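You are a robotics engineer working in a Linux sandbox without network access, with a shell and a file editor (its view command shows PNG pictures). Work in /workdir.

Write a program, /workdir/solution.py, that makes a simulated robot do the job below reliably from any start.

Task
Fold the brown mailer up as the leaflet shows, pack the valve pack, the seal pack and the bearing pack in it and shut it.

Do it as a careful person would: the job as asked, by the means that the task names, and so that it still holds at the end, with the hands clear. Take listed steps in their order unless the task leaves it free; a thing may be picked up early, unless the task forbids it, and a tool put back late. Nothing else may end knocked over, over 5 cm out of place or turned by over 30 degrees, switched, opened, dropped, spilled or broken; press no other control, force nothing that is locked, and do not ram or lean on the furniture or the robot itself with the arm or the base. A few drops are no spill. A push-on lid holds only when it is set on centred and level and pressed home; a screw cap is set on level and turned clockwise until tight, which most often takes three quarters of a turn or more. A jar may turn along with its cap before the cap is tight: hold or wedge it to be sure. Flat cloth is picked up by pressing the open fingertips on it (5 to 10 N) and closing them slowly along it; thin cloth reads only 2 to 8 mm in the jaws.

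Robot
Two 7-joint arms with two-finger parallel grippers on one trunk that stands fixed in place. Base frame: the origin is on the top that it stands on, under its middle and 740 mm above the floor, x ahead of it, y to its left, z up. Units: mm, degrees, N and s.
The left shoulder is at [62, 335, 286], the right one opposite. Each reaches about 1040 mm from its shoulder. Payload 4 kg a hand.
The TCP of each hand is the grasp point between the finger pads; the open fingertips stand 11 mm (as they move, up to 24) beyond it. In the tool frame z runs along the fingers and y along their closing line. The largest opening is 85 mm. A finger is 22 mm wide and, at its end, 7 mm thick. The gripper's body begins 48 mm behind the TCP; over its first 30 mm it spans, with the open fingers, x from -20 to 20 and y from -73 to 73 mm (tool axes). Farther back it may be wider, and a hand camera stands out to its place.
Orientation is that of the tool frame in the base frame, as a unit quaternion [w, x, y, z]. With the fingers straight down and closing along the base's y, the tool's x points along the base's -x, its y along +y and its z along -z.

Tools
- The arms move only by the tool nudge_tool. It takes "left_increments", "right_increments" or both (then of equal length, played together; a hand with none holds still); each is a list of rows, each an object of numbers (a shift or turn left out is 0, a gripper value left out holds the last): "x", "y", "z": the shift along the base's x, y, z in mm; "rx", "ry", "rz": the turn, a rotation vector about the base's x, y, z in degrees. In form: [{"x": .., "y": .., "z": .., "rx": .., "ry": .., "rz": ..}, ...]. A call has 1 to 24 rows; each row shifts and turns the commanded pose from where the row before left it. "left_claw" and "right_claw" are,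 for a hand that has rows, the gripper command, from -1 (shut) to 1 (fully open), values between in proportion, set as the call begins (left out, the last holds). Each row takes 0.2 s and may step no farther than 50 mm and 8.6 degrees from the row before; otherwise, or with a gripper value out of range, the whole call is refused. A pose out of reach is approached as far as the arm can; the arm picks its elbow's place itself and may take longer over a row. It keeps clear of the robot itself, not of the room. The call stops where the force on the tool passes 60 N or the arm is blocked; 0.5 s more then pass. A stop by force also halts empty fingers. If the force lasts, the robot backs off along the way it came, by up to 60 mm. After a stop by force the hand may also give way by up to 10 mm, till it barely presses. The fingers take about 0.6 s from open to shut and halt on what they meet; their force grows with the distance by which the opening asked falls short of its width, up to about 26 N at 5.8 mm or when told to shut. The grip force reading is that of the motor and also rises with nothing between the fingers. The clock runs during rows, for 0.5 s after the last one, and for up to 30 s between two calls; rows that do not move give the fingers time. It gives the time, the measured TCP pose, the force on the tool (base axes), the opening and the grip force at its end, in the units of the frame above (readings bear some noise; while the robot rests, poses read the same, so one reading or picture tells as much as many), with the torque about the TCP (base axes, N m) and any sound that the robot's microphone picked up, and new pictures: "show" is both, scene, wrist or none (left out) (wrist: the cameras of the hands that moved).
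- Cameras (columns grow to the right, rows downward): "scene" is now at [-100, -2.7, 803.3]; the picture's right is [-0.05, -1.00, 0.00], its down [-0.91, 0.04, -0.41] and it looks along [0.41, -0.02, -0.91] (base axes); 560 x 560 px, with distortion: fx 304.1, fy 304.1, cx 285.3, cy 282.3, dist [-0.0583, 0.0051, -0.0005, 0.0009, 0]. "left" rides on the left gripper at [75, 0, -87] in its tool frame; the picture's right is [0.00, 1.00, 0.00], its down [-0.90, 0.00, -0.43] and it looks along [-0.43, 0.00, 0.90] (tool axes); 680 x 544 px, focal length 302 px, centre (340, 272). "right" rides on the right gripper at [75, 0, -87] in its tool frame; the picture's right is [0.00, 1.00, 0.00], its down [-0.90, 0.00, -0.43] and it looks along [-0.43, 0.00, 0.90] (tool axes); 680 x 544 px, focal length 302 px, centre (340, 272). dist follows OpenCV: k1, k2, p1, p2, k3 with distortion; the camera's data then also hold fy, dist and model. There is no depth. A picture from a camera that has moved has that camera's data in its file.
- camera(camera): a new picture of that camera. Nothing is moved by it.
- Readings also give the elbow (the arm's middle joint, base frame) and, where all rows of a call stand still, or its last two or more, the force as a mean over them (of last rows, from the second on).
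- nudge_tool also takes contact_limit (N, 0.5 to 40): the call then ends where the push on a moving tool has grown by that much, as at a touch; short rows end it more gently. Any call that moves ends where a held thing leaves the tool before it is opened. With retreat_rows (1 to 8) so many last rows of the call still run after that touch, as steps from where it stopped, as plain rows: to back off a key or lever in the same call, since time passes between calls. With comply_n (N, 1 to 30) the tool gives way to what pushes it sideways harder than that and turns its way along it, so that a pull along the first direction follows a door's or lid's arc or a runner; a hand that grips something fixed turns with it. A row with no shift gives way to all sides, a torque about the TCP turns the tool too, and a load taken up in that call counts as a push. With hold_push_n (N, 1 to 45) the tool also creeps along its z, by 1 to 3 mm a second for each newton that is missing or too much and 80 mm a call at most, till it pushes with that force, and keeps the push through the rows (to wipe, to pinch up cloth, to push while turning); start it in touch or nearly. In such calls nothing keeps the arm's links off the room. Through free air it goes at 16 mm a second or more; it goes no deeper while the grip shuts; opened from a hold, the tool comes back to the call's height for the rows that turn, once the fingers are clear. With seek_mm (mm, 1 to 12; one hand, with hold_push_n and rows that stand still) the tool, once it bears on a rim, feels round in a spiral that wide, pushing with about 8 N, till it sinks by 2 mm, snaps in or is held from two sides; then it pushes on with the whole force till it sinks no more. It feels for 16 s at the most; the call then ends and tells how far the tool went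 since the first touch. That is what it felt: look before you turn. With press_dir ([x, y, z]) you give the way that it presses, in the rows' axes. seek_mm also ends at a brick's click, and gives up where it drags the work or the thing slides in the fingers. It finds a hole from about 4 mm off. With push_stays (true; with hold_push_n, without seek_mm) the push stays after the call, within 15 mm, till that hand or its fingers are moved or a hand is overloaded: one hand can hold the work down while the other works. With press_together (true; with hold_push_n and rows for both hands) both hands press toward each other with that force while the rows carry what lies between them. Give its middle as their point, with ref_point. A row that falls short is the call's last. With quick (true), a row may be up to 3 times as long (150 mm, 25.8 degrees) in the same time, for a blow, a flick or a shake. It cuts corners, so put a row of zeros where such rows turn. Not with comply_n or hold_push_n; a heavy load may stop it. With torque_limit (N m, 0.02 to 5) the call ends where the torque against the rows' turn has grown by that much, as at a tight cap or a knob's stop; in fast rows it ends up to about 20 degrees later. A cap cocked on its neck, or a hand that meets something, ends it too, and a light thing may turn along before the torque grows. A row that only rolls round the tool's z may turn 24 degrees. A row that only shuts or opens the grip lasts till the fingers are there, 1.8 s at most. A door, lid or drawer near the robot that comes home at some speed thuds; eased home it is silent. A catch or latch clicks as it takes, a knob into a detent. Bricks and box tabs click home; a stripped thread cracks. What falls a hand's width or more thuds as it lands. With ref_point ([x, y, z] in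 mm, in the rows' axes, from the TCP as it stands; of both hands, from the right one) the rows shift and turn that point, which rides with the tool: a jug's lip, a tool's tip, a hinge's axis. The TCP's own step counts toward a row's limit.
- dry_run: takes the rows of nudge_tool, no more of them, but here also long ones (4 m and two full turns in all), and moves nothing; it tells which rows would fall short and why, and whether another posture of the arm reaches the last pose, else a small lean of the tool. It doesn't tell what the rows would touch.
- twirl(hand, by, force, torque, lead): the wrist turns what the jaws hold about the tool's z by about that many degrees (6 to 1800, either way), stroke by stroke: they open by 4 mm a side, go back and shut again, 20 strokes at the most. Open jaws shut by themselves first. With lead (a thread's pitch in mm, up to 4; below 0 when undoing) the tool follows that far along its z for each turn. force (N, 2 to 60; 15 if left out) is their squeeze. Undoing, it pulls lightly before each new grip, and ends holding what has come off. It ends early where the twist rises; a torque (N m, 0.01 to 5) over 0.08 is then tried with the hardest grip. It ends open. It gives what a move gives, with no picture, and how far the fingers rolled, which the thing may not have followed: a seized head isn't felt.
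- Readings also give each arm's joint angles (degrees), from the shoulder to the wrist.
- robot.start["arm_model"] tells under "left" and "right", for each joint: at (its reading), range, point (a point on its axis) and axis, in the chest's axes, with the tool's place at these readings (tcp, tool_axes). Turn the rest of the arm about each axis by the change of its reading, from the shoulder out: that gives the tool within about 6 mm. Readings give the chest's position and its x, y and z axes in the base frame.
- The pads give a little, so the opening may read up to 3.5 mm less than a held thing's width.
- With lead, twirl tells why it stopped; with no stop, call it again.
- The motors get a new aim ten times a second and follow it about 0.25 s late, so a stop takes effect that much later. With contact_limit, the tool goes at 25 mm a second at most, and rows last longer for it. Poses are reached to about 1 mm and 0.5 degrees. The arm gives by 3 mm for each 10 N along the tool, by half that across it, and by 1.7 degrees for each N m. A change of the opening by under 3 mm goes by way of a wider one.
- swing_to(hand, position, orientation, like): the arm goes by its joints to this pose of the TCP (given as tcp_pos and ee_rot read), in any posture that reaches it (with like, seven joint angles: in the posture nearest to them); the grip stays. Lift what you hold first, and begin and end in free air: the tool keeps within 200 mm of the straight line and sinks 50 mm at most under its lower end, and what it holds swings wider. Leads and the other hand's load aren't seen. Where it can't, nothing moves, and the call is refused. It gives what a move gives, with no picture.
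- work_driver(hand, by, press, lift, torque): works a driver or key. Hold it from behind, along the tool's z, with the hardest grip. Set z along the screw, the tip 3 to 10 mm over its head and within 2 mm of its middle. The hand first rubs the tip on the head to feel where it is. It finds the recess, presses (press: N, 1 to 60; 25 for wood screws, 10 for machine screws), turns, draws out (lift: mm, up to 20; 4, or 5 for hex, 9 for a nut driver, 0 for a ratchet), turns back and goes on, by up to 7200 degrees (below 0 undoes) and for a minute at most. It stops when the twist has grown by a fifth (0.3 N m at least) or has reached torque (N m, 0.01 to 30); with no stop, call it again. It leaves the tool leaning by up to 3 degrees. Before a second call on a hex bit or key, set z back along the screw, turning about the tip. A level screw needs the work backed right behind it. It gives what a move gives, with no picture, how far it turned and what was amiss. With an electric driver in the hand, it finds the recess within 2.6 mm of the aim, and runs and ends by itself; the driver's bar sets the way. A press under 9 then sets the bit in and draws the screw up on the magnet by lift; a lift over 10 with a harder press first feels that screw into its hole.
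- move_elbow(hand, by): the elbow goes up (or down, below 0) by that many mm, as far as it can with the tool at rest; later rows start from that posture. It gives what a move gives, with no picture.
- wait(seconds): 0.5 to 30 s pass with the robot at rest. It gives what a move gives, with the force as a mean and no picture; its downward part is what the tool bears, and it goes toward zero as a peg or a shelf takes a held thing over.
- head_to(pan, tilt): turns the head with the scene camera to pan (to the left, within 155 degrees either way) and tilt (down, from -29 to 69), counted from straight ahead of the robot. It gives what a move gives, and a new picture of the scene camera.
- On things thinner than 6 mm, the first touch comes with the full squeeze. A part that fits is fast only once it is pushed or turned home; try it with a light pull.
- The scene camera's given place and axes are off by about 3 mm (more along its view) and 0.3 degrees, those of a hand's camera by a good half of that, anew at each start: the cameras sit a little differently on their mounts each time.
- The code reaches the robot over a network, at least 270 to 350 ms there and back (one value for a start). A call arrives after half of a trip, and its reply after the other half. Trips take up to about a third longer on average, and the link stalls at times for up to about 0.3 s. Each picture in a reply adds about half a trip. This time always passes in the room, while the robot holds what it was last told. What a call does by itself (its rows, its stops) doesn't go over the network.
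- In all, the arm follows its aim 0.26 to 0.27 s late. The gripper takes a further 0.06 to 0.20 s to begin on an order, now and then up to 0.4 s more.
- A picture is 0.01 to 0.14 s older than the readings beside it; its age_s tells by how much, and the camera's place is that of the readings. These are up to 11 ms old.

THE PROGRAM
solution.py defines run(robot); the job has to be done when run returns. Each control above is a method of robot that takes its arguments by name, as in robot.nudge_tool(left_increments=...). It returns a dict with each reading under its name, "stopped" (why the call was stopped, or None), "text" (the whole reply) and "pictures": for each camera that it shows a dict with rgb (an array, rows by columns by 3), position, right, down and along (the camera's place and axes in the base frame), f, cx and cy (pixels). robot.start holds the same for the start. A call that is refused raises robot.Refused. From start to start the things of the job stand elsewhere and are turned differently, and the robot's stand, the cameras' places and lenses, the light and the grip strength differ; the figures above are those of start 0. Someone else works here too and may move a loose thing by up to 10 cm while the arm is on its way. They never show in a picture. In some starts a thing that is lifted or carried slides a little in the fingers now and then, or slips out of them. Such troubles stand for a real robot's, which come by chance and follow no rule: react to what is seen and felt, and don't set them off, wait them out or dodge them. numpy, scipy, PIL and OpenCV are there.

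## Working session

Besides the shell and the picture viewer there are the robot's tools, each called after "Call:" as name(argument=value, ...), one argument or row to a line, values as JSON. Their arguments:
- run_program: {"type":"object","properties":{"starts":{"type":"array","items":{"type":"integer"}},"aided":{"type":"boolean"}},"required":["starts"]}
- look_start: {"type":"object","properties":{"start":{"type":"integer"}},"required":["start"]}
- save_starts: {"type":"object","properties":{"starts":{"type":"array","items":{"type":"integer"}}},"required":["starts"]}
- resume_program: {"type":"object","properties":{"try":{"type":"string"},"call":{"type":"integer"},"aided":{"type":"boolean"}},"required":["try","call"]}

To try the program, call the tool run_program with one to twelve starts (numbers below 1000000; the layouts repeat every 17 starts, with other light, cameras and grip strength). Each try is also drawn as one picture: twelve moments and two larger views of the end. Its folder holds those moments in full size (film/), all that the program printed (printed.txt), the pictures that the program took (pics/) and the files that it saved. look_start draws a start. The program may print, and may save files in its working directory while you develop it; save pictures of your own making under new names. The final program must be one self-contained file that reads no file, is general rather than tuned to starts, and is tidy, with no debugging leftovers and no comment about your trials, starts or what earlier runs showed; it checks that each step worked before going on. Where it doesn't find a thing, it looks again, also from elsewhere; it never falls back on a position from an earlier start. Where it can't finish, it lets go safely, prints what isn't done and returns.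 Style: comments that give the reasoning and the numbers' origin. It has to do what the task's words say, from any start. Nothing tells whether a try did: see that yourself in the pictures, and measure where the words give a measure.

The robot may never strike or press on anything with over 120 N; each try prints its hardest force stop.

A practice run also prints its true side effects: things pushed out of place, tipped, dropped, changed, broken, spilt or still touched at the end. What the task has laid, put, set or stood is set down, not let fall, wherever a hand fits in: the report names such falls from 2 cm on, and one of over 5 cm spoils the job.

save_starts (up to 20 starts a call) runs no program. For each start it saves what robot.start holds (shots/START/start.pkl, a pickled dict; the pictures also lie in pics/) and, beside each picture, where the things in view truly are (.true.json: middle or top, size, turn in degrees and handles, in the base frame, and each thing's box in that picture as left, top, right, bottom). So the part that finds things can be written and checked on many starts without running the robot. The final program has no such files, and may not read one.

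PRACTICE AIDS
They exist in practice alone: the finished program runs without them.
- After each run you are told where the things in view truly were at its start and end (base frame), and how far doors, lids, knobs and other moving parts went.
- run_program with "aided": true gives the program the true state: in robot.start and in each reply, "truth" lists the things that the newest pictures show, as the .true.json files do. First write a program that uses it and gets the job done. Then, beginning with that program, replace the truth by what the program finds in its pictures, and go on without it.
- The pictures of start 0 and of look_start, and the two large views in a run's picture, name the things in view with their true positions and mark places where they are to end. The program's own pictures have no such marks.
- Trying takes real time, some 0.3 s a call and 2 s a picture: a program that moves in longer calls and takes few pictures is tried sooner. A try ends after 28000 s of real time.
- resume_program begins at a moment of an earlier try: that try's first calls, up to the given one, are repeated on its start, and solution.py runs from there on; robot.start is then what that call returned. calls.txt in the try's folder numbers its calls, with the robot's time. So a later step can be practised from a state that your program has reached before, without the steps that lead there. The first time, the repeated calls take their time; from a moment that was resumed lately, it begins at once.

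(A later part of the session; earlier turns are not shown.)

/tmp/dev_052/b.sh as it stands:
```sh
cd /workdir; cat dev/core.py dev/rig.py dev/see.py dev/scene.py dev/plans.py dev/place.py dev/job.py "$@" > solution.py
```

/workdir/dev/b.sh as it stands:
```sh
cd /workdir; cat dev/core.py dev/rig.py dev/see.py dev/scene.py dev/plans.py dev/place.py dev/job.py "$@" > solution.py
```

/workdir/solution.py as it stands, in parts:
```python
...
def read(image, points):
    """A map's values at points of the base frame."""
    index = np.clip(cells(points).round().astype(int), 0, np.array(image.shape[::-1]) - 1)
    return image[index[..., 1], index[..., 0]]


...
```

```bash
cd /workdir && cat dev/job.py
```

```text
# ----------------------------------------------------------------- the job

def split(items, *lengths):
    cuts = np.cumsum(lengths).tolist()
    return [items[a:b] for a, b in zip((0, *cuts), (*cuts, None))]


def bent_apart(one, other, panels):
    """How far these panels' corners lie from where they are in the other state, in the mailer frame."""
    return max((np.linalg.norm(one.on(name, PANEL_POINTS[name]) - other.on(name, PANEL_POINTS[name]), axis=1).max()
                for name in panels), default=0)


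# The front wall can be gripped from 40 degrees on; the back wall counts as raised from 55.
RAISED = {"front": 40, "back": 55}


class Job:
    def __init__(self, robot):
        self.rig = Rig(robot)
        self.scene = Scene(self.rig)
        self.chooser = self.work = self.hold = self.taken = self.before = self.set_at = None
        self.clicks = 0

    # -- what all steps share

    def holds_so(self, hand, hold):
        """Whether the hand is holding just so already. An overload ends its press."""
        return (hand in self.rig.pressing and self.rig.force(hand)[2] > hold.newtons / 2
                and max(gap(self.hold.poses[-1], hold.poses[-1])) < 0.5)

    def approach(self, step):
        """Bring one hand to the start of the best plan that it can get to, and the other over the place to hold."""
        rig, box = self.rig, self.scene.box
        for way in self.chooser.pairings(step, box, self.holds_so)[:8]:
            helper = OTHER[way.hand]
            goals = {way.hand: box.place(way.plan.poses[0])}
            if not self.holds_so(helper, way.hold):
                goals[helper] = box.place(way.hold.poses[0])
            self.let_go(goals)
            if rig.go(goals, self.scene.cloud(), {way.hand: way.plan.opening, helper: way.hold.opening}):
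                return way
        raise Slip("the arms find no way to work together")

    def hold_down(self, hand, hold):
        rig, box = self.rig, self.scene.box
        for pose, jaws in zip(hold.poses[1:], hold.jaws[1:]):
            rig.stroke(hand, [box.place(pose)], jaws, step=15)
        if hold.opening and not hold.jaws[-1]:
            self.check_card(hand)
        rig.press(hand, hold.newtons)
        if hold.newtons > 30:
            rig.brace(hand, hold.newtons, 0)
        self.hold = hold
        self.scene.expect(hold.folds)

    def begin(self, make, *part):
        """Get ready for a step; gives the working hand, its plan and its path.

        The step is planned anew if a look from close by shows the mailer to lie otherwise."""
        scene = self.scene
        for _ in range(3):
            planned = scene.box
            step = make(planned, *part)
            way = self.approach(step)
            off = apart(planned, scene.look())
            if off > 40:
                raise Slip("the mailer lies elsewhere")
            if off < 12 and bent_apart(planned, scene.box, step.folds) < 6:
                break
        if OTHER[way.hand] not in self.rig.pressing:
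            self.hold_down(OTHER[way.hand], way.hold)
            scene.look()
        self.before = scene.box
        scene.expect(step.folds)
        return way.hand, way.plan, [scene.box.place(pose) for pose in way.plan.poses]

    def check_card(self, hand):
        """Card reads about 3 mm in the jaws."""
        self.rig.gripping.add(hand)
        if not 1 < self.rig.width(hand) < 6:
            raise Slip("the fingers missed the card")

    def take(self, hand, pose):
        self.rig.stroke(hand, [pose], step=25)
        self.rig.move(hand, [pose], 0)
        self.check_card(hand)

    def let_go(self, hands=HANDS):
        rig = self.rig
        for hand in rig.gripping & set(hands):
            rig.gripping.discard(hand)
            at = rig.pose(hand)
            rig.move(hand, [at] * 2 + [drawn(at, 45)], GRIP_JAWS + 8)

    def attempt(self, action, *part):
        """Do an action, as far as it goes, and look what came of it."""
        try:
            self.put_back()
            action(*part)
        except Slip:
            self.let_go()
        self.scene.look()
        if self.scene.in_doubt:
            self.stand_back()
            self.scene.look()
        return self.scene.box

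    def stand_back(self):
        self.let_go()
        with contextlib.suppress(Slip):
            self.scene.park()

    def put_back(self):
        """Once the long walls stand, a mailer that has left the work place is drawn back to it by its front wall."""
        rig, scene, planned = self.rig, self.scene, self.scene.box
        if not self.work or apart(planned, self.work) < 35 or lid_down(planned) > 20:
            return
        ways = [Pairing(0, hand, plan) for plan in grips([planned], "front") for hand in HANDS]
        if tow := self.chooser.tow(planned, self.work, ways, AT_A_PINCH):
            hand, (approach, grip) = tow.grip.hand, tow.grip.plan.poses
            self.let_go()
            if (rig.go({hand: planned.place(approach), OTHER[hand]: tow.aside}, scene.cloud(), {hand: GRIP_JAWS})
                    and apart(planned, scene.look()) < 6):
                self.take(hand, scene.box.place(grip))
                self.drag(tow)
                self.let_go()
                scene.look()

    def insist(self, panel, aim, least, action, *part):
        """Repeat an action till the panel rests at the aim; in the end the least will do."""
        for _ in range(4):
            if self.attempt(action, *part).folds[panel] >= aim:
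                return
        if self.scene.box.folds[panel] < least:
            raise Trouble("a panel does not stay folded")

    # -- front and back walls

    def raise_long_walls(self):
        scene = self.scene
        scene.survey()
        self.chooser = Chooser(self.rig, scene.room)
        work, tip = self.chooser.places(scene.box)
        for _ in range(14):
            if not any(scene.box.folds.values()):
                self.clear_way(work, tip)
            box = scene.box
            tipped = box.folds["back"] > RAISED["back"]
            if tipped and apart(box, work) < 20:
                self.work = work
                return self.insist("front", 72, 62, self.overfold)
            if box.folds["front"] > RAISED["front"]:
                self.attempt(self.haul, None if tipped else tip, work)
            elif tipped or box.folds["front"] or self.chooser.direct_way(box, tip):
                self.attempt(self.prise, "front")
            else:
                self.attempt(self.swing, tip)
        raise Trouble("the long walls do not come up")

    def swing(self, goal):
        found = self.chooser.swing(self.scene.box, goal)
        if not found:
            raise Trouble("there is no room to work on the mailer")
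        pivot, angle, _ = found
        hand, _, path = self.begin(swinging, pivot, angle)
        self.scene.box = swung(self.scene.box, pivot, angle)
        self.rig.stroke(hand, path[1:], step=15)

    def prise(self, panel):
        """The finger comes down lightly on the table, and is pushed on against the edge till it has its bite."""
        rig = self.rig
        hand, plan, (_, low, *path) = self.begin(prising_up, panel)
        push, deeper = self.scene.box.axes @ plan.push, 0
        rig.brace(OTHER[hand], self.hold.newtons, 0.45 * BITE_N * push)
        rig.stroke(hand, [low], rest=1)
        bearing, height = rig.force(hand)[2], min(rig.point(hand, END + corner)[2] for corner in FINGERTIP)
        lift = (bearing - 2.5) / 3 if bearing > 1.5 else -np.clip(height + 0.5, 0.5, 2.5)
        *arc, off = [shifted(pose, lift * W) for pose in path]
        for _ in range(4):
            rig.stroke(hand, [shifted(arc[0], deeper * push)], step=6, rest=2)
            # Friction on the table is no part of the bite.
            missing = BITE_N + rig.force(hand) @ push + 0.5 * max(rig.force(hand)[2], 0)
            if abs(missing) < 3.5 or self.before.folds[panel] >= 6:
                break
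            deeper += np.clip(missing / 1.5, -3, 5)
        else:
            if missing > BITE_N / 2:
                rig.move(hand, [shifted(low, 15 * W)])
                raise Slip("no edge was felt")
        rig.stroke(hand, [shifted(pose, deeper * max(cos(angle), 0) * push) for pose, angle in zip(arc, PRISED)])
        rig.stroke(hand, [off])

    def haul(self, tip, work):
        """With the front wall in hand: to the tipping place, the floor tipped, on to the work place; as far as one grip serves."""
        rig, scene, chooser = self.rig, self.scene, self.chooser
        planned = scene.box
        for tow in chooser.hauls(planned, tip, work):
            hand, poses = tow.grip.hand, tow.grip.plan.poses
            if rig.go({hand: planned.place(poses[0]), OTHER[hand]: tow.aside}, scene.cloud(), {hand: CARRY_JAWS}):
                break
        else:
            raise Trouble("no arm can move the mailer")
        if apart(planned, scene.look()) > 12:
            return
        scene.expect({"front": CARRIED})
        self.take(hand, scene.box.place(poses[1]))
        # The wall's edge sticks on a pad as the jaws draw it upright, so the grip ends up to 6 mm short.
        short = np.clip(rig.pose(hand)[0][2] - poses[1][0][2], 0, 8) * W @ poses[1][1]
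        poses = [shifted(pose, pose[1] @ short) for pose in poses]
        tow = tow._replace(grip=tow.grip._replace(plan=tow.grip.plan._replace(poses=poses)))
        try:
            self.drag(tow)
            if tow.grip.hold:
                self.tip_floor(tow.grip)
                tow = chooser.tow(scene.box, work, [tow.grip], AT_A_PINCH)
                if tow and rig.go({OTHER[hand]: tow.aside}, scene.cloud()):
                    self.drag(tow)
        finally:
            scene.expect({"front": 58})
        _, bending, easing, _ = split(self.in_hand(hand, poses), 2, 4, 3)
        rig.stroke(hand, bending, rest=8)
        rig.stroke(hand, easing)
        self.let_go()

    def in_hand(self, hand, poses):
        """The path of a grip on the front wall, shifted to where the hand has it now."""
        path = [self.scene.box.place(pose) for pose in poses]
        return [shifted(pose, (self.rig.aim[hand][0] - path[1][0]) * (1, 1, 0)) for pose in path]

    def drag(self, tow):
        """The wall is lifted by 1 mm on the way, which eases the friction."""
        path = [state.place(tow.grip.plan.poses[1]) for state in tow.way]
        self.scene.box = self.scene.box.moved(tow.way[-1].x, tow.way[-1].y, tow.way[-1].yaw)
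        self.rig.stroke(tow.grip.hand, [shifted(pose, W) for pose in path[1:]] + path[-1:], step=25)

    def tip_floor(self, grip):
        """The other hand holds the back wall flat till the floor stands upright.

        From there the floor itself pins the crease to the table, as a strut
        with 14 N, and can go on to 141 degrees."""
        rig, scene, hand, helper = self.rig, self.scene, grip.hand, OTHER[grip.hand]
        if not rig.go({helper: scene.look().place(grip.hold.poses[0])}, scene.cloud(), {helper: 0}):
            raise Slip("the other hand cannot get to the lid")
        box = scene.look()
        self.hold_down(helper, grip.hold)
        _, up, over, back = split(self.in_hand(hand, grip.plan.poses), 2 + len(LEFT_OFF), len(TIP_UP), len(TIP_OVER))
        scene.expect(self.chooser.tipping.folds)
        rig.stroke(hand, up + [shifted(up[-1], -3.5 * W)], rest=2)
        sink = 3.5 + np.clip((14 - rig.force(hand)[2]) / 3.3, -2, 3)
        rig.stroke(hand, [shifted(up[-1], -sink * W)])
        upright = tipping_states(box)[len(TIP_UP) - 1]
        if not any(rig.go({helper: aside}, upright.to_base(upright.points())) for aside in self.chooser.waits(box, grip)):
            rig.stroke(hand, up[::-1] + back[-1:])
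            raise Slip("the other hand cannot leave the lid")
        rig.stroke(hand, [shifted(pose, -sink * share * W) for pose, share in zip(over, (1, 0.8, 0.5, 0, 0, 0))])
        rig.wait(CREEP)
        rig.stroke(hand, back)
        scene.expect({"front": CARRIED}, LOCKED * 2)
        scene.look()

    def overfold(self):
        hand, _, path = self.begin(overfolding)
        self.rig.stroke(hand, path[1:-4], rest=12)
        self.rig.stroke(hand, path[-4:])

    # -- ears and side walls

    def fold_ears(self):
        for ear in EARS:
            self.insist(ear, 70, 58, self.fold_ear, ear)

    def fold_ear(self, ear):
        # It may have been bent back against something as its wall rose.
        self.scene.doubts[ear] = MOVED
        hand, _, path = self.begin(ear_folding, ear)
        self.scene.doubts[PANELS[ear][0]] = MOVED / 3
        self.rig.stroke(hand, path[1:-3], rest=3)
        self.rig.stroke(hand, path[-3:])

    def raise_outer_walls(self):
        for s in (1, -1):
            self.raise_outer_wall(s)

    def raise_outer_wall(self, s):
        """The outer wall is lifted by the inner one, which can be gripped once it stands at 40 degrees to the table."""
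        for _ in range(6):
            if sum(self.scene.box.folds[name, s] for name in ("outer", "top", "inner")) < 40:
                self.attempt(self.prise, ("inner", s))
            elif self.attempt(self.bend, outer_lifting, s).folds["outer", s] >= 38:
                return
        if self.scene.box.folds["outer", s] < 28:
            raise Trouble("an outer wall does not stay up")

    def bend(self, make, *part):
        """Grip an end panel, take it round, wait a moment and ease it back."""
        hand, _, path = self.begin(make, *part)
        self.take(hand, path[1])
        self.rig.stroke(hand, path[2:-3], rest=3)
        self.rig.stroke(hand, path[-3:])
        self.let_go([hand])

    def roll_inner_walls(self):
        """Each of a wall's two tabs clicks home. Failing the clicks, a wall that stays upright by itself is locked too."""
        for s in (1, -1):
            self.clicks = 0
            for _ in range(4):
                if self.scene.box.folds["outer", s] < 25:
                    self.raise_outer_wall(s)
                self.attempt(self.roll, s)
                if self.clicks >= 2:
                    break
            else:
                if self.scene.box.folds["outer", s] < 82:
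                    raise Trouble("an inner wall does not stay in its slots")
                self.expect_locked(s)

    def expect_locked(self, s):
        self.scene.expect(UPRIGHT | {"back": 87} | {ear: min(self.scene.box.folds[ear], 100) for ear in EARS}, 3)
        self.scene.expect(side_folds(s, 90, 180) | {ear: 90 for ear in EARS if ear[1] == s}, LOCKED)

    def roll(self, s):
        rig, scene = self.rig, self.scene
        free = scene.box
        # The other hand may have brushed these walls.
        scene.doubts |= {("outer", s): MOVED, ("inner", s): MOVED}
        hand, _, path = self.begin(rolling, s)
        helper, scene.box = OTHER[hand], self.before
        if min(scene.box.folds[name] for name in UPRIGHT) < 80:
            self.let_walls_out(helper, free)
            raise Slip("the long walls were not drawn upright")
        _, bending, closing, (*pinching, pinch) = split(path, 1, len(BENDING) + 1, len(CLOSING) - 1)
        level = rig.pose(helper)[0][2]
        try:
            for poses, jaws in [(bending, None), (closing, None), *(([pose] * 2, jaws) for pose, jaws in zip(pinching, ROLL_JAWS[1:]))]:
                rig.stroke(hand, poses, jaws, step=15)
                if level - rig.pose(helper)[0][2] > 8:
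                    raise Slip("the box has slipped from under the other hand")
                if np.linalg.norm(rig.force(hand)) > 25 or rig.width(hand) > rig.opening[hand] + 9:
                    raise Slip("the inner wall has caught on something")
            if not free.rolled():
                # From 91 degrees on, the long walls' corners would catch the side wall's top: the ears are let go.
                rig.move(helper, [shifted(rig.pose(helper), mm * W) for mm in (2, 4, 6)], rig.width(helper) + 15)
            for _ in range(3):
                if self.press_home(hand, pinch):
                    break
                rig.move(hand, [shifted(pinch, 2 * W)] * 2, ROLL_JAWS[-2])
        finally:
            at = rig.pose(hand)
            rig.move(hand, [shifted(at, 4 * W)] * 2 + [shifted(at, 80 * W - 12 * free.axes[:, 1])], rig.width(hand) + (16 if self.clicks >= 2 else 28))
            if self.clicks >= 2:
                self.expect_locked(s)
            else:
                scene.expect(side_folds(s, 55, 100))
                self.let_walls_out(helper, free)

    def let_walls_out(self, hand, free):
        """The hand on the ears goes back the way it came, so that it drags none of them along."""
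        if not free.rolled():
            for pose, jaws in list(zip(self.hold.poses, self.hold.jaws))[-2::-1]:
                self.rig.move(hand, [shifted(self.scene.box.place(pose), 3 * W)], jaws, step=15)
            self.scene.expect({name: free.folds[name] for name in self.hold.folds})

    def press_home(self, hand, pinch):
        """Only a full pinch brings the tabs over their slots, but it also jams them: the jaws ease while the palm presses."""
        rig = self.rig
        rig.stroke(hand, [pinch] * 2, 0)
        if not 7 < rig.width(hand) < 14 or rig.force(hand)[2] > 28:
            raise Slip("the jaws did not close on the three layers of card")
        for jaws in (0, 6, 9.5):
            rig.move(hand, [rig.aim[hand]], jaws, rest=6, hold_push_n=45, press_dir=[0, 0, -1])
            self.clicks += rig.reply["text"].count("click")
            if self.clicks >= 2:
                return True
        return False

    # -- packs

    def clear_way(self, work, tip):
        """Set packs aside that the card would sweep along, or that lie where the hands will work."""
        scene = self.scene
        box = scene.box
        way = self.chooser.direct_way(box, tip) or (self.chooser.swing(box, tip) or [[]])[-1]
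        self.taken = swept_by([box, *way, *towed(tip, work)], 12) | swept_by([work.folded({"back": 90})], 40)
        for name in list(scene.packs) * 3:
            if name in scene.packs and read(self.taken, scene.packs[name].points()).any():
                with contextlib.suppress(Trouble):
                    self.carry(name, self.spare_places)
                if name not in scene.packs:
                    scene.search(name)
                scene.look()

    def spare_places(self, name):
        others = [cv2.convexHull(pack.corners(15)[:, :2].astype(np.float32))[:, 0] for n, pack in self.scene.packs.items() if n != name]
        return self.chooser.spare_places(self.scene.packs[name], self.taken | painted(others))

    def berths(self, name):
        return [berth(self.scene.box, name, self.scene.packs[name].size[1])]

    def pack_all(self):
        for name in BERTHS:
            self.pack(name)

    def pack(self, name):
        """A pack that no arm can both grip and set in its berth is first moved to where it can be gripped upright."""
        scene = self.scene
        for _ in range(7):
            if name not in scene.packs and not scene.search(name):
                raise Trouble(f"the {name} is not in sight")
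            if stowed(scene.packs[name], scene.box):
                del scene.packs[name]
                return
            with contextlib.suppress(Slip):
                self.put_back()
                direct = self.chooser.carries(scene.packs[name], self.berths(name), scene.box)
                self.carry(name, self.berths if direct else self.spare_places)
        raise Trouble(f"the {name} could not be brought into the box")

    def reach_over(self, name, targets):
        """Hover over a pack and see it from there; gives the hand, its grasp and the target."""
        rig, scene = self.rig, self.scene
        for _ in range(4):
            pack = scene.packs[name]
            for hand, grasp, target in self.chooser.carries(pack, targets(name), scene.box)[:8]:
                over, above = (shifted(within(pose, grasp.poses[0]), HOVER * W) for pose in (pack.pose(), target))
                aside = rig.parked(OTHER[hand], rig.survey(hand, stack([over, above]), grasp.opening)[1])
                if (aside and rig.can_carry(hand, over, above, aside, scene.cloud(without=name))
                        and rig.go({hand: over, OTHER[hand]: aside}, scene.cloud(), {hand: grasp.opening})):
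                    break
            else:
                raise Trouble(f"no arm can move the {name}")
            seen = scene.search(name, pack)
            if not seen:
                break
            # A pack looks the same from both ends.
            spin = wrap(2 * (seen.yaw - pack.yaw)) / 2
            scene.packs[name] = seen._replace(yaw=pack.yaw + spin)
            if seen.size == pack.size and abs(spin) < 15 and np.linalg.norm(within(seen.pose(), grasp.poses[0])[0] - rig.pose(hand)[0] + HOVER * W) < 25:
                return hand, grasp, target
        raise Slip(f"the {name} was lost from sight")

    def carry(self, name, targets):
        rig, scene = self.rig, self.scene
        hand, grasp, target = self.reach_over(name, targets)
        pack, width = scene.packs.pop(name), grasp.jaws[0]
        take = within(pack.pose(), grasp.poses[0])

        def check():
            if abs(rig.width(hand) - width) > 8:
                raise Slip(f"the {name} is not in the hand")

        def bring(place, in_box):
            if not rig.go({hand: shifted(within(place, grasp.poses[0]), HOVER * W)}, scene.cloud()):
                raise Slip(f"there is no way for the {name}")
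            if in_box:
                berth_in_box = scene.box.local(place)
                place = scene.look().place(berth_in_box)
            down = within(place, grasp.poses[0])
            rig.stroke(hand, [shifted(down, 68 * W)])
            check()
            if not self.lower(hand):
                raise Slip(f"the arm does not get down with the {name}")
            # Where it was set down as planned, it need not be looked for.
            if rig.width(hand) > 12 and abs(rig.pose(hand)[0][2] - down[0][2]) < 22:
                (x, y, _), axes = place
                scene.packs[name] = pack._replace(x=x, y=y, yaw=np.degrees(np.arctan2(axes[1, 0], axes[0, 0])))

        try:
            rig.stroke(hand, [shifted(take, 28 * W)], step=30)
            rig.stroke(hand, [take], step=5, contact_limit=6)
            rig.move(hand, [take] * 2, 0)
            rig.gripping.add(hand)
            rig.laden.add(hand)
            check()
            rig.stroke(hand, [shifted(take, HOVER * W)], step=30)
            check()
            try:
                bring(target, targets == self.berths)
            except Slip:
                check()
                bring(pack.pose(), False)
        finally:
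            if hand in rig.laden and rig.width(hand) > 12:
                self.lower(hand)
            rig.gripping.discard(hand)
            rig.laden.discard(hand)
            at = rig.pose(hand)
            rig.move(hand, [at] * 2 + [shifted(drawn(at, 25), 60 * W)], width + 10)

    def lower(self, hand):
        """Lower what the hand holds till it bears on something. False if the arm does not get that far."""
        rig = self.rig
        for _ in range(2):
            height = rig.point(hand, reach(rig.width(hand)) * W)[2]
            if rig.move(hand, [shifted(rig.aim[hand], (2 - height) * W)], step=5, contact_limit=3) != "out of reach":
                rig.laden.discard(hand)
                return True
            rig.raise_elbow(hand, 0)
        return False

    # -- the lid

    def fold_flaps(self):
        for s in (1, -1):
            self.insist(("wing", s), 81, 72, self.fold_wing, s)
        self.insist("tuck", 45, 35, self.bend, tuck_folding)

    def fold_wing(self, s):
        """The finger goes on till the crease resists, and waits there while the card creeps."""
        rig = self.rig
        hand, _, path = self.begin(wing_folding, s)
        rig.stroke(hand, path[1:-3])
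        rig.move(hand, [shifted(path[-4], -10 * self.before.axes @ self.before.panel("lid")[0][:, 2])], step=2, contact_limit=3.5)
        rig.wait(CREEP)
        rig.stroke(hand, path[-3:])

    def shut_lid(self):
        """With its tuck flap outside the front wall the lid springs back to 60 degrees or less, so one that stays lower has it inside."""
        for _ in range(8):
            down = lid_down(self.scene.box)
            if down > 85:
                return
            if down < 30:
                self.attempt(self.push_lid)
            elif down < 68:
                self.attempt(self.shut)
            else:
                self.attempt(self.push_lid, 94, 91)
        raise Trouble("the lid does not stay shut")

    def push_lid(self, *angles):
        hand, _, path = self.begin(lid_lowering, *angles)
        stopped = self.rig.move(hand, path[1:-2], step=15, rest=10, contact_limit=12)
        self.rig.stroke(hand, [shifted(self.rig.pose(hand), 20 * W)] if stopped else path[-2:])

    def shut(self):
        rig = self.rig
        hand, _, path = self.begin(shutting)
        bending, entering, closing = split(path, 8, 2)
        try:
            rig.stroke(hand, bending, step=15)
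            rig.stroke(hand, entering, contact_limit=8)
            rig.stroke(hand, closing, step=15, rest=5)
        finally:
            rig.move(hand, [shifted(rig.pose(hand), 60 * W)], step=12)


STAGES = [("raise the front and back walls", Job.raise_long_walls), ("fold the ears in", Job.fold_ears),
          ("raise the outer walls", Job.raise_outer_walls), ("roll the inner walls into their slots", Job.roll_inner_walls),
          ("pack the three packs", Job.pack_all), ("fold the lid's wings and tuck flap", Job.fold_flaps),
          ("shut the lid", Job.shut_lid)]


def run(robot):
    job = Job(robot)
    for k, (_, stage) in enumerate(STAGES):
        try:
            stage(job)
        except (Trouble, robot.Refused) as why:
            print(f"Stopped: {why}. Not done: " + "; ".join(name for name, _ in STAGES[k:]) + ".")
            break
    if job.scene.box:
        job.stand_back()
```

```bash
cd /workdir && sh dev/b.sh dev/dbg.py && rm -rf /tmp/dev_054 && cp -r dev /tmp/dev_054 && python3 -c "import ast;ast.parse(open('solution.py').read())" && cat dev/dbg.py | head -150
```

```text
# ---- development helpers (not part of the final program)
import pickle, time, traceback, copy
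np.set_printoptions(precision=1,suppress=True,linewidth=250)
MOCK=globals().get('MOCK',False)
OVERRIDE=globals().get('OVERRIDE',False)
NAMES={'front wall':'front','back wall':'back','lid':'lid','tuck flap':'tuck'}
for _s,_n in ((1,'right'),(-1,'left')):
    for _a,_b in (('front ear','front ear'),('back ear','back ear'),('outer wall','outer'),('wall top','top'),('inner wall','inner'),('lid wing','wing')): NAMES[f'{_n} {_a}']=(_b,_s)
def short(n): return n if isinstance(n,str) else ''.join(w[0] for w in n[0].split())+'+-'[n[1]<0]
class D: log=None; truth={}; fresh=set(); job=None; looks=[]; calls=0; brief=[]; seen={}; replies=[]; snaps={}
def say(*a,brief=False):
    line=' '.join(map(str,a))
    if D.log: D.log.write(line+'\n'); D.log.flush()
    if brief: D.brief.append(line)
def now(): return f"[{D.calls} {D.job.rig.reply['time_s']:.0f}s]"
class Rec:
    def __init__(s,r): s.r=r; s.start=r.start; s.Refused=r.Refused; s.note(r.start)
    def note(s,x):
        if x.get('pictures'):
            for t in x.get('truth') or []:
                n=t['name'].replace('brown mailer ',''); D.truth[n]=t; D.fresh.add(n)
    def __getattr__(s,n):
        def f(**k):
            x=getattr(s.r,n)(**k); D.calls+=1; s.note(x)
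            if not MOCK: D.replies.append((D.calls,n,k,{a:({c:{i:j for i,j in p.items() if i!='rgb'} for c,p in b.items()} if a=='pictures' and b else b) for a,b in x.items() if a!='arm_model'}))
            return x
        return f
def true_box(old):
    m=D.truth.get('brown mailer') if 'brown mailer' in D.fresh else None
    folds={NAMES[n]:t['now'] for n,t in D.truth.items() if n in NAMES and n in D.fresh}
    return (Mailer(*m['centre'][:2],m['yaw'],old.folds|folds) if m else old.folded(folds)),folds,m
def pack_box(b): return (b.x,b.y,b.yaw,dict(b.folds))
def tilt_of(p):
    a=p[1]; c=a[:,0]; return f"lean({np.degrees(np.arctan2(-a[0,2],-a[2,2])):.0f},{np.degrees(np.arcsin(np.clip(-a[1,2],-1,1))):.0f},{'+-'[int(c[np.abs(c[:2]).argmax()]<0)]}{'uv'[np.abs(c[:2]).argmax()]})@{(p[0]+a@END).round()}"
def wrapm(cls,name):
    def deco(f):
        old=getattr(cls,name); setattr(cls,name,lambda s,*a,**k: f(old,s,*a,**k))
    return deco
FITS=[]
@wrapm(Eyes,'fit')
def _(old,s,*a,**k):
    f=old(s,*a,**k); FITS.append(f); return f
@wrapm(Scene,'look')
def _(old,s,*a,**k):
    if MOCK: return old(s,*a,**k)
    D.fresh=set(); del FITS[:]; c=D.calls; t=time.process_time()
    rec=dict(call=c,guess=pack_box(s.box),doubts=dict(s.doubts),mounts=s.eyes.mounts,doubt=s.eyes.doubt,levels=dict(s.eyes.levels))
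    g=s.box; box=old(s,*a,**k); fit=next((f for f in FITS if f.box is box),FITS[-1]); T,folds,m=true_box(box)
    rec|=dict(fit=pack_box(box),true=pack_box(T),known=list(folds),floor=bool(m)); D.looks.append(rec)
    line=f"  look{now()} ({box.x:.0f},{box.y:.0f},{box.yaw:.0f}) shift {apart(g,box):.0f} edges {fit.edges} stray {fit.stray:.3f} n{len(FITS)} cpu {time.process_time()-t:.1f}"
    ch={n:a for n,a in box.folds.items() if abs(a-D.seen.get(n,0))>2.5 or rec['doubts'].get(n,0)>7}; D.seen|=ch
    line+=' '+' '.join(f"{short(n)}={a:.0f}"+(f"~{fit.spread[n]:.0f}" if fit.spread.get(n,0)>2.5 else '') for n,a in ch.items())
    if D.truth:
        bad={n:a for n,a in folds.items() if abs(a-box.folds[n])>3.5}
        line+=(f" | err {apart(T,box):.1f}"+(f" tilt {m['tilt']:.0f}" if m['tilt']>2 else '') if m else ' | nofloor')+''.join(f" {short(n)}:{box.folds[n]:.0f}/{a:.0f}" for n,a in bad.items())
        if OVERRIDE:
            big={n:a for n,a in bad.items() if abs(a-box.folds[n])>9 and n[0]!='top' or n[0]=='top' and abs(a-box.folds[n])>25}
            if big or apart(T,box)>7:
                s.box=box=T.folded({n:0 for n in PANELS if n not in s.doubts and abs(T.folds[n])<6}); line+=' OVERRIDE'; D.brief.append(f'OVR{D.calls}')
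    say(line); return box
@wrapm(Rig,'play')
def _(old,s,paths,*a,**k):
    r=old(s,paths,*a,**k); m=D.job.scene.box
    if m and not MOCK:
        extra=[l[:90] for l in s.reply['text'].split('\n') if any(w in l for w in ('sound','hear','click','reach','itself','crack'))]+[str(s.reply['stopped'])[:110]]*bool(s.reply['stopped'])
        say('   ',now(),*[f"{h[0]}{m.from_base(s.point(h,(0,0,reach(s.opening[h])))).round()} F{s.force(h)@m.axes} w{s.width(h)}" for h in paths],*extra)
    return r
@wrapm(Job,'approach')
def _(old,s,step):
    try: w=old(s,step)
    except Trouble as e:
        say('  approach failed:',e,len(step.plans),len(step.holds),[(round(p.score),p.hand) for p in s.chooser.pairings(step,s.scene.box)][:8]); raise
    say(f"  way{now()} {w.score:.0f}",w.hand,tilt_of(w.plan.poses[0]),'hold',tilt_of(w.hold.poses[-1])); return w
@wrapm(Chooser,'places')
def _(old,s,box):
    t=time.process_time(); w,p=old(s,box); say('places',*[np.round([b.x,b.y,b.yaw]) for b in (box,w,p)],'cpu',round(time.process_time()-t)); return w,p
def pack_line(s,name):
    p=s.packs.get(name); t=D.truth.get(name) if name in D.fresh else None
    return f"{name} {p and np.round(p[:3])} {p and p.size} true {t and np.round([*t['centre'],t['yaw']])}"
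@wrapm(Scene,'search')
def _(old,s,name,*a):
    D.fresh=set(); c=D.calls; r=old(s,name,*a); say('  search',now(),D.calls-c,pack_line(s,name)); return r
@wrapm(Job,'reach_over')
def _(old,s,*a):
    h,g,t=r=old(s,*a); say('  grasp',h,g.jaws,tilt_of(g.poses[0]),'to',t[0].round()); return r
@wrapm(Rig,'route')
def _(old,s,goals,*a):
    t=time.process_time(); r=old(s,goals,*a); t=time.process_time()-t
    if r is None:
        for h,p in goals.items():
            o=s.survey(OTHER[h],stack([s.pose(OTHER[h])]),0)[1]; say('   margins',h,s.margins(h,stack([s.pose(h)]),s.opening[h],o,a[0]),s.margins(h,stack([p]),s.opening[h],o,a[0]))
    if r is None or t>4: say('  route','FAILED' if r is None else 'slow',round(t),{h:p[0].round() for h,p in goals.items()})
    return r
@wrapm(Scene,'survey')
def _(old,s):
    old(s)
    for n in PACK_SIZES: say(' ',pack_line(s,n))
    if not MOCK: pickle.dump(dict(table=vars(s.room.table),room={k:v for k,v in vars(s.room).items() if k!='table'},box=(s.box.x,s.box.y,s.box.yaw),packs={n:tuple(p) for n,p in s.packs.items()},reply={k:v for k,v in s.rig.reply.items() if k!='pictures'}),open('scene.pkl','wb'))
def action(name):
    @wrapm(Job,name)
    def _(old,s,*a):
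        label=' '.join([name]+[getattr(x,'__name__',None) or (short(x) if isinstance(x,(str,tuple)) and name not in('drag','tip_floor') else str(x) if isinstance(x,int) else '') for x in a]).strip()
        if name=='tip_floor': say('  tip',round(a[0].score),a[0].hand,tilt_of(a[0].plan.poses[1]),'hold',tilt_of(a[0].hold.poses[-1]))
        say(label,now()); D.brief.append(label.replace(' pack','').replace(' ','_'))
        try: return old(s,*a)
        except Trouble as e: say('  !!',type(e).__name__,e,now()); D.brief.append(f'!!({str(e)[:50]})@{D.calls}'); raise
for _n in 'swing prise haul drag tip_floor overfold fold_ear bend roll carry fold_wing shut push_lid stand_back'.split(): action(_n)
@wrapm(Rig,'raise_elbow')
def _(old,s,h,*x):
    c,t=D.calls,s.reply['time_s']; off=lambda: np.linalg.norm(s.arms[h].elbow(s.arms[h].joints(s.pose(h)))-s.reply[h+'_elbow']); a=off(); p=s.pose(h)
    old(s,h,*x)
    if D.calls>c or a>60: say('    elbow',now(),h,round(a),'->',round(off()),f"{s.reply['time_s']-t:.1f}s tool {gap(p,s.pose(h))[0]:.1f}",s.reply['stopped'] or '')
def snap(j):
    sc,r=j.scene,j.rig
    if MOCK or not sc.box: return
    D.snaps[D.calls]=dict(box=pack_box(sc.box),work=j.work and pack_box(j.work),doubts=dict(sc.doubts),packs={n:tuple(p) for n,p in sc.packs.items()},eyes=(sc.eyes.mounts,sc.eyes.doubt,dict(sc.eyes.levels)),
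        rig={k:copy.deepcopy(getattr(r,k)) for k in 'aim opening pressing gripping laden'.split()},hold=j.hold and tuple(j.hold),reply={k:v for k,v in r.reply.items() if k!='pictures'})
    D.snaps['taken']=j.taken
for _n in ('attempt','pack'):
    @wrapm(Job,_n)
    def _(old,s,*a):
        snap(s); return old(s,*a)
def restore(robot,folder,call):
    L=pickle.load(open(f'/workdir/runs/{folder}/log.pkl','rb')); d=L['snaps'][call]; S=pickle.load(open(f'/workdir/runs/{folder}/scene.pkl','rb')); pickle.dump(S,open('scene.pkl','wb'))
    robot.start=L['start']; D.calls=call
    j=Job(robot); sc,r=j.scene,j.rig; vars(r).update(d['rig']); r.reply=d['reply']; j.hold=d['hold'] and Plan(*d['hold']); j.taken=L['snaps']['taken']
    sc.room=Room.__new__(Room); vars(sc.room).update(S['room']); sc.room.table=Rectangle.__new__(Rectangle); vars(sc.room.table).update(S['table']); r.obstacles.append(lambda p: sc.room.gap(p))
    sc.box=sc.seen=Mailer(*d['box']); j.work=d.get('work') and Mailer(*d['work']); sc.doubts=d['doubts']; sc.packs={n:Pack(*p) for n,p in d['packs'].items()}; sc.eyes.mounts,sc.eyes.doubt,sc.eyes.levels=d['eyes']; j.chooser=Chooser(r,sc.room)
    return j
def resumed(robot):
    j=restore(robot,*RESUME[:2])
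    try: RESUME[2](j)
    except Trouble as e: print('Stopped',e)
    j.stand_back()
_run=resumed if 'RESUME' in globals() else run
_init=Job.__init__
def _keep(s,r): _init(s,r); D.job=s
Job.__init__=_keep
def run(robot):
    D.log=open(globals().get('LOG','log.txt'),'w'); t=time.process_time()
    try: _run(Rec(robot))
    except Exception: say(traceback.format_exc()); print(traceback.format_exc()[-900:])
    finally:
        if not MOCK: pickle.dump(dict(looks=D.looks,replies=D.replies,snaps=D.snaps,start={k:v for k,v in D.job.rig.robot.start.items() if k!='pictures'}),open('log.pkl','wb'))
        print(' '.join(D.brief[-globals().get('TAIL',8):]),now(),'cpu',round(time.process_time()-t))
```

Call:
run_program(
  starts=[52,54,56,57,58,59,60,61,63,64,65,66],
  aided=true,
)

```text
start 52: the program ran to its end; ended at 954 s after 448 calls; force stops 0; side effects: none; picture: runs/054_start52/film.png
truly, at the start (base frame, mm): brown mailer middle [286.0, 82.0, 2.0], turned 69.0 degrees; valve pack middle [308.0, -263.0, 10.0], turned 145.0 degrees; brown mailer inside top [282.0, 84.0, 3.0], turned 69.0 degrees; seal pack middle [124.0, -247.0, 9.0], turned -170.0 degrees; bearing pack middle [226.0, 462.0, 9.0], turned -44.0 degrees; brown mailer right front ear middle [426.0, 172.0, 2.0], turned to -0.0 degrees (shut 90.0, open 0.0); brown mailer right inner wall middle [363.0, 277.0, 2.0], turned to 0.0 degrees (shut 90.0, open 0.0); brown mailer right wall top middle [350.0, 245.0, 2.0], turned to 0.0 degrees (shut 90.0, open 0.0); brown mailer right outer wall middle [337.0, 213.0, 2.0], turned to 0.0 degrees (shut 90.0, open 0.0); brown mailer front wall middle [377.0, 46.0, 2.0], turned to 0.0 degrees (shut 90.0, open 0.0); brown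 mailer left front ear middle [327.0, -79.0, 2.0], turned to -0.0 degrees (shut 90.0, open 0.0); brown mailer right back ear middle [246.0, 243.0, 2.0], turned to 0.0 degrees (shut 90.0, open 0.0); brown mailer left outer wall middle [235.0, -48.0, 2.0], turned to 0.0 degrees (shut 90.0, open 0.0); brown mailer left wall top middle [222.0, -80.0, 2.0], turned to 0.0 degrees (shut 90.0, open 0.0); brown mailer left inner wall middle [210.0, -112.0, 2.0], turned to 0.0 degrees (shut 90.0, open 0.0); brown mailer back wall middle [195.0, 118.0, 2.0], turned to -0.0 degrees (shut 90.0, open 0.0)
truly, at the end (base frame, mm): brown mailer middle [338.0, -1.0, 2.0], turned 93.0 degrees; brown mailer left wall top middle [343.0, -106.0, 65.0], turned to 83.9 degrees (shut 90.0, open 0.0); brown mailer right wall top middle [333.0, 104.0, 64.0], turned to 91.4 degrees (shut 90.0, open 0.0); brown mailer left front ear middle [379.0, -104.0, 31.0], turned to 89.6 degrees (shut 90.0, open 0.0); brown mailer right front ear middle [369.0, 106.0, 31.0], turned to 89.6 degrees (shut 90.0, open 0.0); brown mailer left outer wall middle [343.0, -109.0, 33.0], turned to 89.6 degrees (shut 90.0, open 0.0); brown mailer left inner wall middle [343.0, -102.0, 34.0], turned to 95.4 degrees (shut 90.0, open 0.0); brown mailer left lid wing middle [337.0, -96.0, 39.0], turned to 94.3 degrees (shut 90.0, open 0.0); brown mailer right outer wall middle [333.0, 107.0, 33.0], turned to 89.6 degrees (shut 90.0, open 0.0); brown mailer right inner wall middle [333.0, 100.0, 33.0], turned to 87.9 degrees (shut 90.0, open 0.0); brown mailer right lid wing middle [328.0, 94.0, 39.0], turned to 94.8 degrees (shut 90.0, open 0.0); brown mailer right back ear middle [294.0, 102.0, 34.0], turned to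 89.5 degrees (shut 90.0, open 0.0); brown mailer lid middle [331.0, -1.0, 62.0], turned to 96.6 degrees (shut 90.0, open 0.0); brown mailer front wall middle [404.0, 2.0, 33.0], turned to 90.8 degrees (shut 90.0, open 0.0); brown mailer tuck flap middle [399.0, 2.0, 32.0], turned to 82.4 degrees (shut 90.0, open 0.0); brown mailer back wall middle [269.0, -4.0, 33.0], turned to 85.4 degrees (shut 90.0, open 0.0)
truly, parts that move: brown mailer right front ear turns from 90 (shut) to 0 (open) degrees: -0 at the start, -2.8 to 136.4 on the way, 89.6 at the end; brown mailer right inner wall turns from 90 (shut) to 0 (open) degrees: 0 at the start, 0 to 139.5 on the way, 87.9 at the end; brown mailer right wall top turns from 90 (shut) to 0 (open) degrees: 0 at the start, -1.4 to 93.8 on the way, 91.4 at the end; brown mailer right outer wall turns from 90 (shut) to 0 (open) degrees: 0 at the start, -1.8 to 94.6 on the way, 89.6 at the end; brown mailer front wall turns from 90 (shut) to 0 (open) degrees: 0 at the start, -38.9 to 135.9 on the way, 90.8 at the end; brown mailer left front ear turns from 90 (shut) to 0 (open) degrees: -0 at the start, -2.8 to 145.3 on the way, 89.6 at the end; brown mailer right back ear turns from 90 (shut) to 0 (open) degrees: 0 at the start, 0 to 151.6 on the way, 89.5 at the end; brown mailer left outer wall turns from 90 (shut) to 0 (open) degrees: 0 at the start, -1.8 to 95.2 on the way, 89.6 at the end
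carry_bearing_berths fold_wing_1 fold_wing_-1 bend_tuck_folding push_lid shut shut stand_back [448 953s] cpu 201

start 54: the program ran to its end; ended at 1620 s after 772 calls; force stops 6, the hardest at 90 N; side effects: valve pack was let fall 5 cm into its place; picture: runs/054_start54/film.png
truly, at the start (base frame, mm): brown mailer middle [221.0, 333.0, 2.0], turned 111.0 degrees; valve pack middle [210.0, -64.0, 10.0], turned 154.0 degrees; brown mailer inside top [218.0, 331.0, 3.0], turned 111.0 degrees; seal pack middle [130.0, 55.0, 9.0], turned 161.0 degrees; bearing pack middle [66.0, 654.0, 9.0], turned 27.0 degrees; brown mailer left inner wall middle [297.0, 138.0, 2.0], turned to 0.0 degrees (shut 90.0, open 0.0); brown mailer right front ear middle [262.0, 493.0, 2.0], turned to -0.0 degrees (shut 90.0, open 0.0); brown mailer left wall top middle [285.0, 170.0, 2.0], turned to 0.0 degrees (shut 90.0, open 0.0); brown mailer front wall middle [312.0, 368.0, 2.0], turned to 0.0 degrees (shut 90.0, open 0.0); brown mailer left outer wall middle [272.0, 202.0, 2.0], turned to 0.0 degrees (shut 90.0, open 0.0); brown mailer left front ear middle [360.0, 242.0, 2.0], turned to -0.0 degrees (shut 90.0, open 0.0); brown mailer left back ear middle [180.0, 172.0, 2.0], turned to 0.0 degrees (shut 90.0, open 0.0); brown mailer right outer wall middle [170.0, 463.0, 2.0], turned to 0.0 degrees (shut 90.0, open 0.0); brown mailer right wall top middle [158.0, 495.0, 2.0], turned to 0.0 degrees (shut 90.0, open 0.0); brown mailer right inner wall middle [145.0, 527.0, 2.0], turned to 0.0 degrees (shut 90.0, open 0.0); brown mailer left lid wing middle [83.0, 149.0, 2.0], turned to 0.0 degrees (shut 90.0, open 0.0)
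truly, at the end (base frame, mm): brown mailer middle [168.0, -2.0, 2.0], turned 90.0 degrees; valve pack middle [156.0, -69.0, 13.0], turned -2.0 degrees; brown mailer inside top [164.0, -2.0, 3.0], turned 90.0 degrees; seal pack middle [190.0, 651.0, 9.0], turned -112.0 degrees; bearing pack middle [66.0, 654.0, 9.0], turned 27.0 degrees; brown mailer tuck flap middle [207.0, -2.0, 164.0], turned to 51.4 degrees (shut 90.0, open 0.0); brown mailer left lid wing middle [138.0, -122.0, 116.0], turned to -2.7 degrees (shut 90.0, open 0.0); brown mailer right lid wing middle [137.0, 119.0, 117.0], turned to -5.2 degrees (shut 90.0, open 0.0); brown mailer right wall top middle [168.0, 104.0, 65.0], turned to 86.3 degrees (shut 90.0, open 0.0); brown mailer right outer wall middle [168.0, 107.0, 33.0], turned to 89.6 degrees (shut 90.0, open 0.0); brown mailer right inner wall middle [168.0, 100.0, 34.0], turned to 93.1 degrees (shut 90.0, open 0.0); brown mailer front wall middle [234.0, -1.0, 33.0], turned to 91.0 degrees (shut 90.0, open 0.0); brown mailer lid middle [138.0, -2.0, 114.0], turned to 44.2 degrees (shut 90.0, open 0.0)
truly, parts that move: brown mailer left inner wall turns from 90 (shut) to 0 (open) degrees: 0 at the start, 0 to 137.8 on the way, 93.4 at the end; brown mailer right front ear turns from 90 (shut) to 0 (open) degrees: -0 at the start, -3.5 to 139 on the way, 89.6 at the end; brown mailer left wall top turns from 90 (shut) to 0 (open) degrees: 0 at the start, -1.5 to 87.3 on the way, 85.9 at the end; brown mailer front wall turns from 90 (shut) to 0 (open) degrees: 0 at the start, -39.9 to 136.3 on the way, 91 at the end; brown mailer left outer wall turns from 90 (shut) to 0 (open) degrees: 0 at the start, -1.4 to 93.4 on the way, 89.6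 at the end; brown mailer left front ear turns from 90 (shut) to 0 (open) degrees: -0 at the start, -3.5 to 144.5 on the way, 89.6 at the end; brown mailer left back ear turns from 90 (shut) to 0 (open) degrees: 0 at the start, -0.7 to 148.1 on the way, 89.5 at the end; brown mailer right outer wall turns from 90 (shut) to 0 (open) degrees: 0 at the start, -1.4 to 95 on the way, 89.6 at the end
Stopped: the valve pack could not be brought into the box. Not done: pack the three packs; fold the lid's wings and tuck flap; shut the lid.
!!(stopped in row 6 (right hand): the force on the to)@666 carry_valve_berths !!(stopped in row 6 (right hand): the force on the to)@705 carry_valve_berths !!(stopped in row 6 (right hand): the force on the to)@738 carry_valve_berths !!(stopped in row 6 (right hand): the force on the to)@771 stand_back [772 1619s] cpu 329

start 56: the program ran to its end; ended at 1235 s after 589 calls; force stops 0; side effects: none; picture: runs/054_start56/film.png
truly, at the start (base frame, mm): brown mailer middle [253.0, 398.0, 2.0], turned -160.0 degrees; valve pack middle [508.0, 626.0, 10.0], turned -87.0 degrees; brown mailer inside top [254.0, 394.0, 3.0], turned -160.0 degrees; seal pack middle [574.0, 382.0, 9.0], turned -91.0 degrees; bearing pack middle [90.0, 158.0, 9.0], turned 1.0 degrees; leaflet middle [526.0, 15.0, 133.0], turned -129.0 degrees; brown mailer left front ear middle [347.0, 535.0, 2.0], turned to -0.0 degrees (shut 90.0, open 0.0); brown mailer tuck flap middle [351.0, 128.0, 2.0], turned to -0.0 degrees (shut 90.0, open 0.0); brown mailer left wall top middle [417.0, 457.0, 2.0], turned to 0.0 degrees (shut 90.0, open 0.0); brown mailer left inner wall middle [450.0, 469.0, 2.0], turned to 0.0 degrees (shut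 90.0, open 0.0); brown mailer left outer wall middle [385.0, 445.0, 2.0], turned to 0.0 degrees (shut 90.0, open 0.0); brown mailer front wall middle [220.0, 490.0, 2.0], turned to 0.0 degrees (shut 90.0, open 0.0); brown mailer lid middle [319.0, 215.0, 2.0], turned to -0.0 degrees (shut 90.0, open 0.0); brown mailer left back ear middle [413.0, 353.0, 2.0], turned to 0.0 degrees (shut 90.0, open 0.0); brown mailer right lid wing middle [206.0, 173.0, 2.0], turned to 0.0 degrees (shut 90.0, open 0.0); brown mailer left lid wing middle [433.0, 254.0, 2.0], turned to 0.0 degrees (shut 90.0, open 0.0)
truly, at the end (base frame, mm): brown mailer middle [437.0, 457.0, 2.0], turned 127.0 degrees; valve pack middle [476.0, 409.0, 13.0], turned -142.0 degrees; brown mailer inside top [434.0, 455.0, 3.0], turned 127.0 degrees; seal pack middle [405.0, 518.0, 12.0], turned -141.0 degrees; bearing pack middle [443.0, 461.0, 12.0], turned -144.0 degrees; brown mailer left lid wing middle [463.0, 355.0, 131.0], turned to 90.6 degrees (shut 90.0, open 0.0); brown mailer tuck flap middle [403.0, 431.0, 213.0], turned to 46.8 degrees (shut 90.0, open 0.0); brown mailer lid middle [386.0, 418.0, 129.0], turned to 0.3 degrees (shut 90.0, open 0.0); brown mailer left wall top middle [501.0, 374.0, 65.0], turned to 83.3 degrees (shut 90.0, open 0.0); leaflet middle [527.0, 14.0, 133.0], turned -129.0 degrees; brown mailer left outer wall middle [503.0, 371.0, 33.0], turned to 89.6 degrees (shut 90.0, open 0.0); brown mailer left inner wall middle [499.0, 377.0, 34.0], turned to 96.0 degrees (shut 90.0, open 0.0); brown mailer back wall middle [385.0, 417.0, 33.0], turned to 90.6 degrees (shut 90.0, open 0.0); brown mailer right lid wing middle [344.0, 511.0, 131.0], turned to 84.7 degrees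 (shut 90.0, open 0.0); brown mailer front wall middle [490.0, 497.0, 33.0], turned to 90.8 degrees (shut 90.0, open 0.0); brown mailer right wall top middle [374.0, 541.0, 65.0], turned to 87.9 degrees (shut 90.0, open 0.0)
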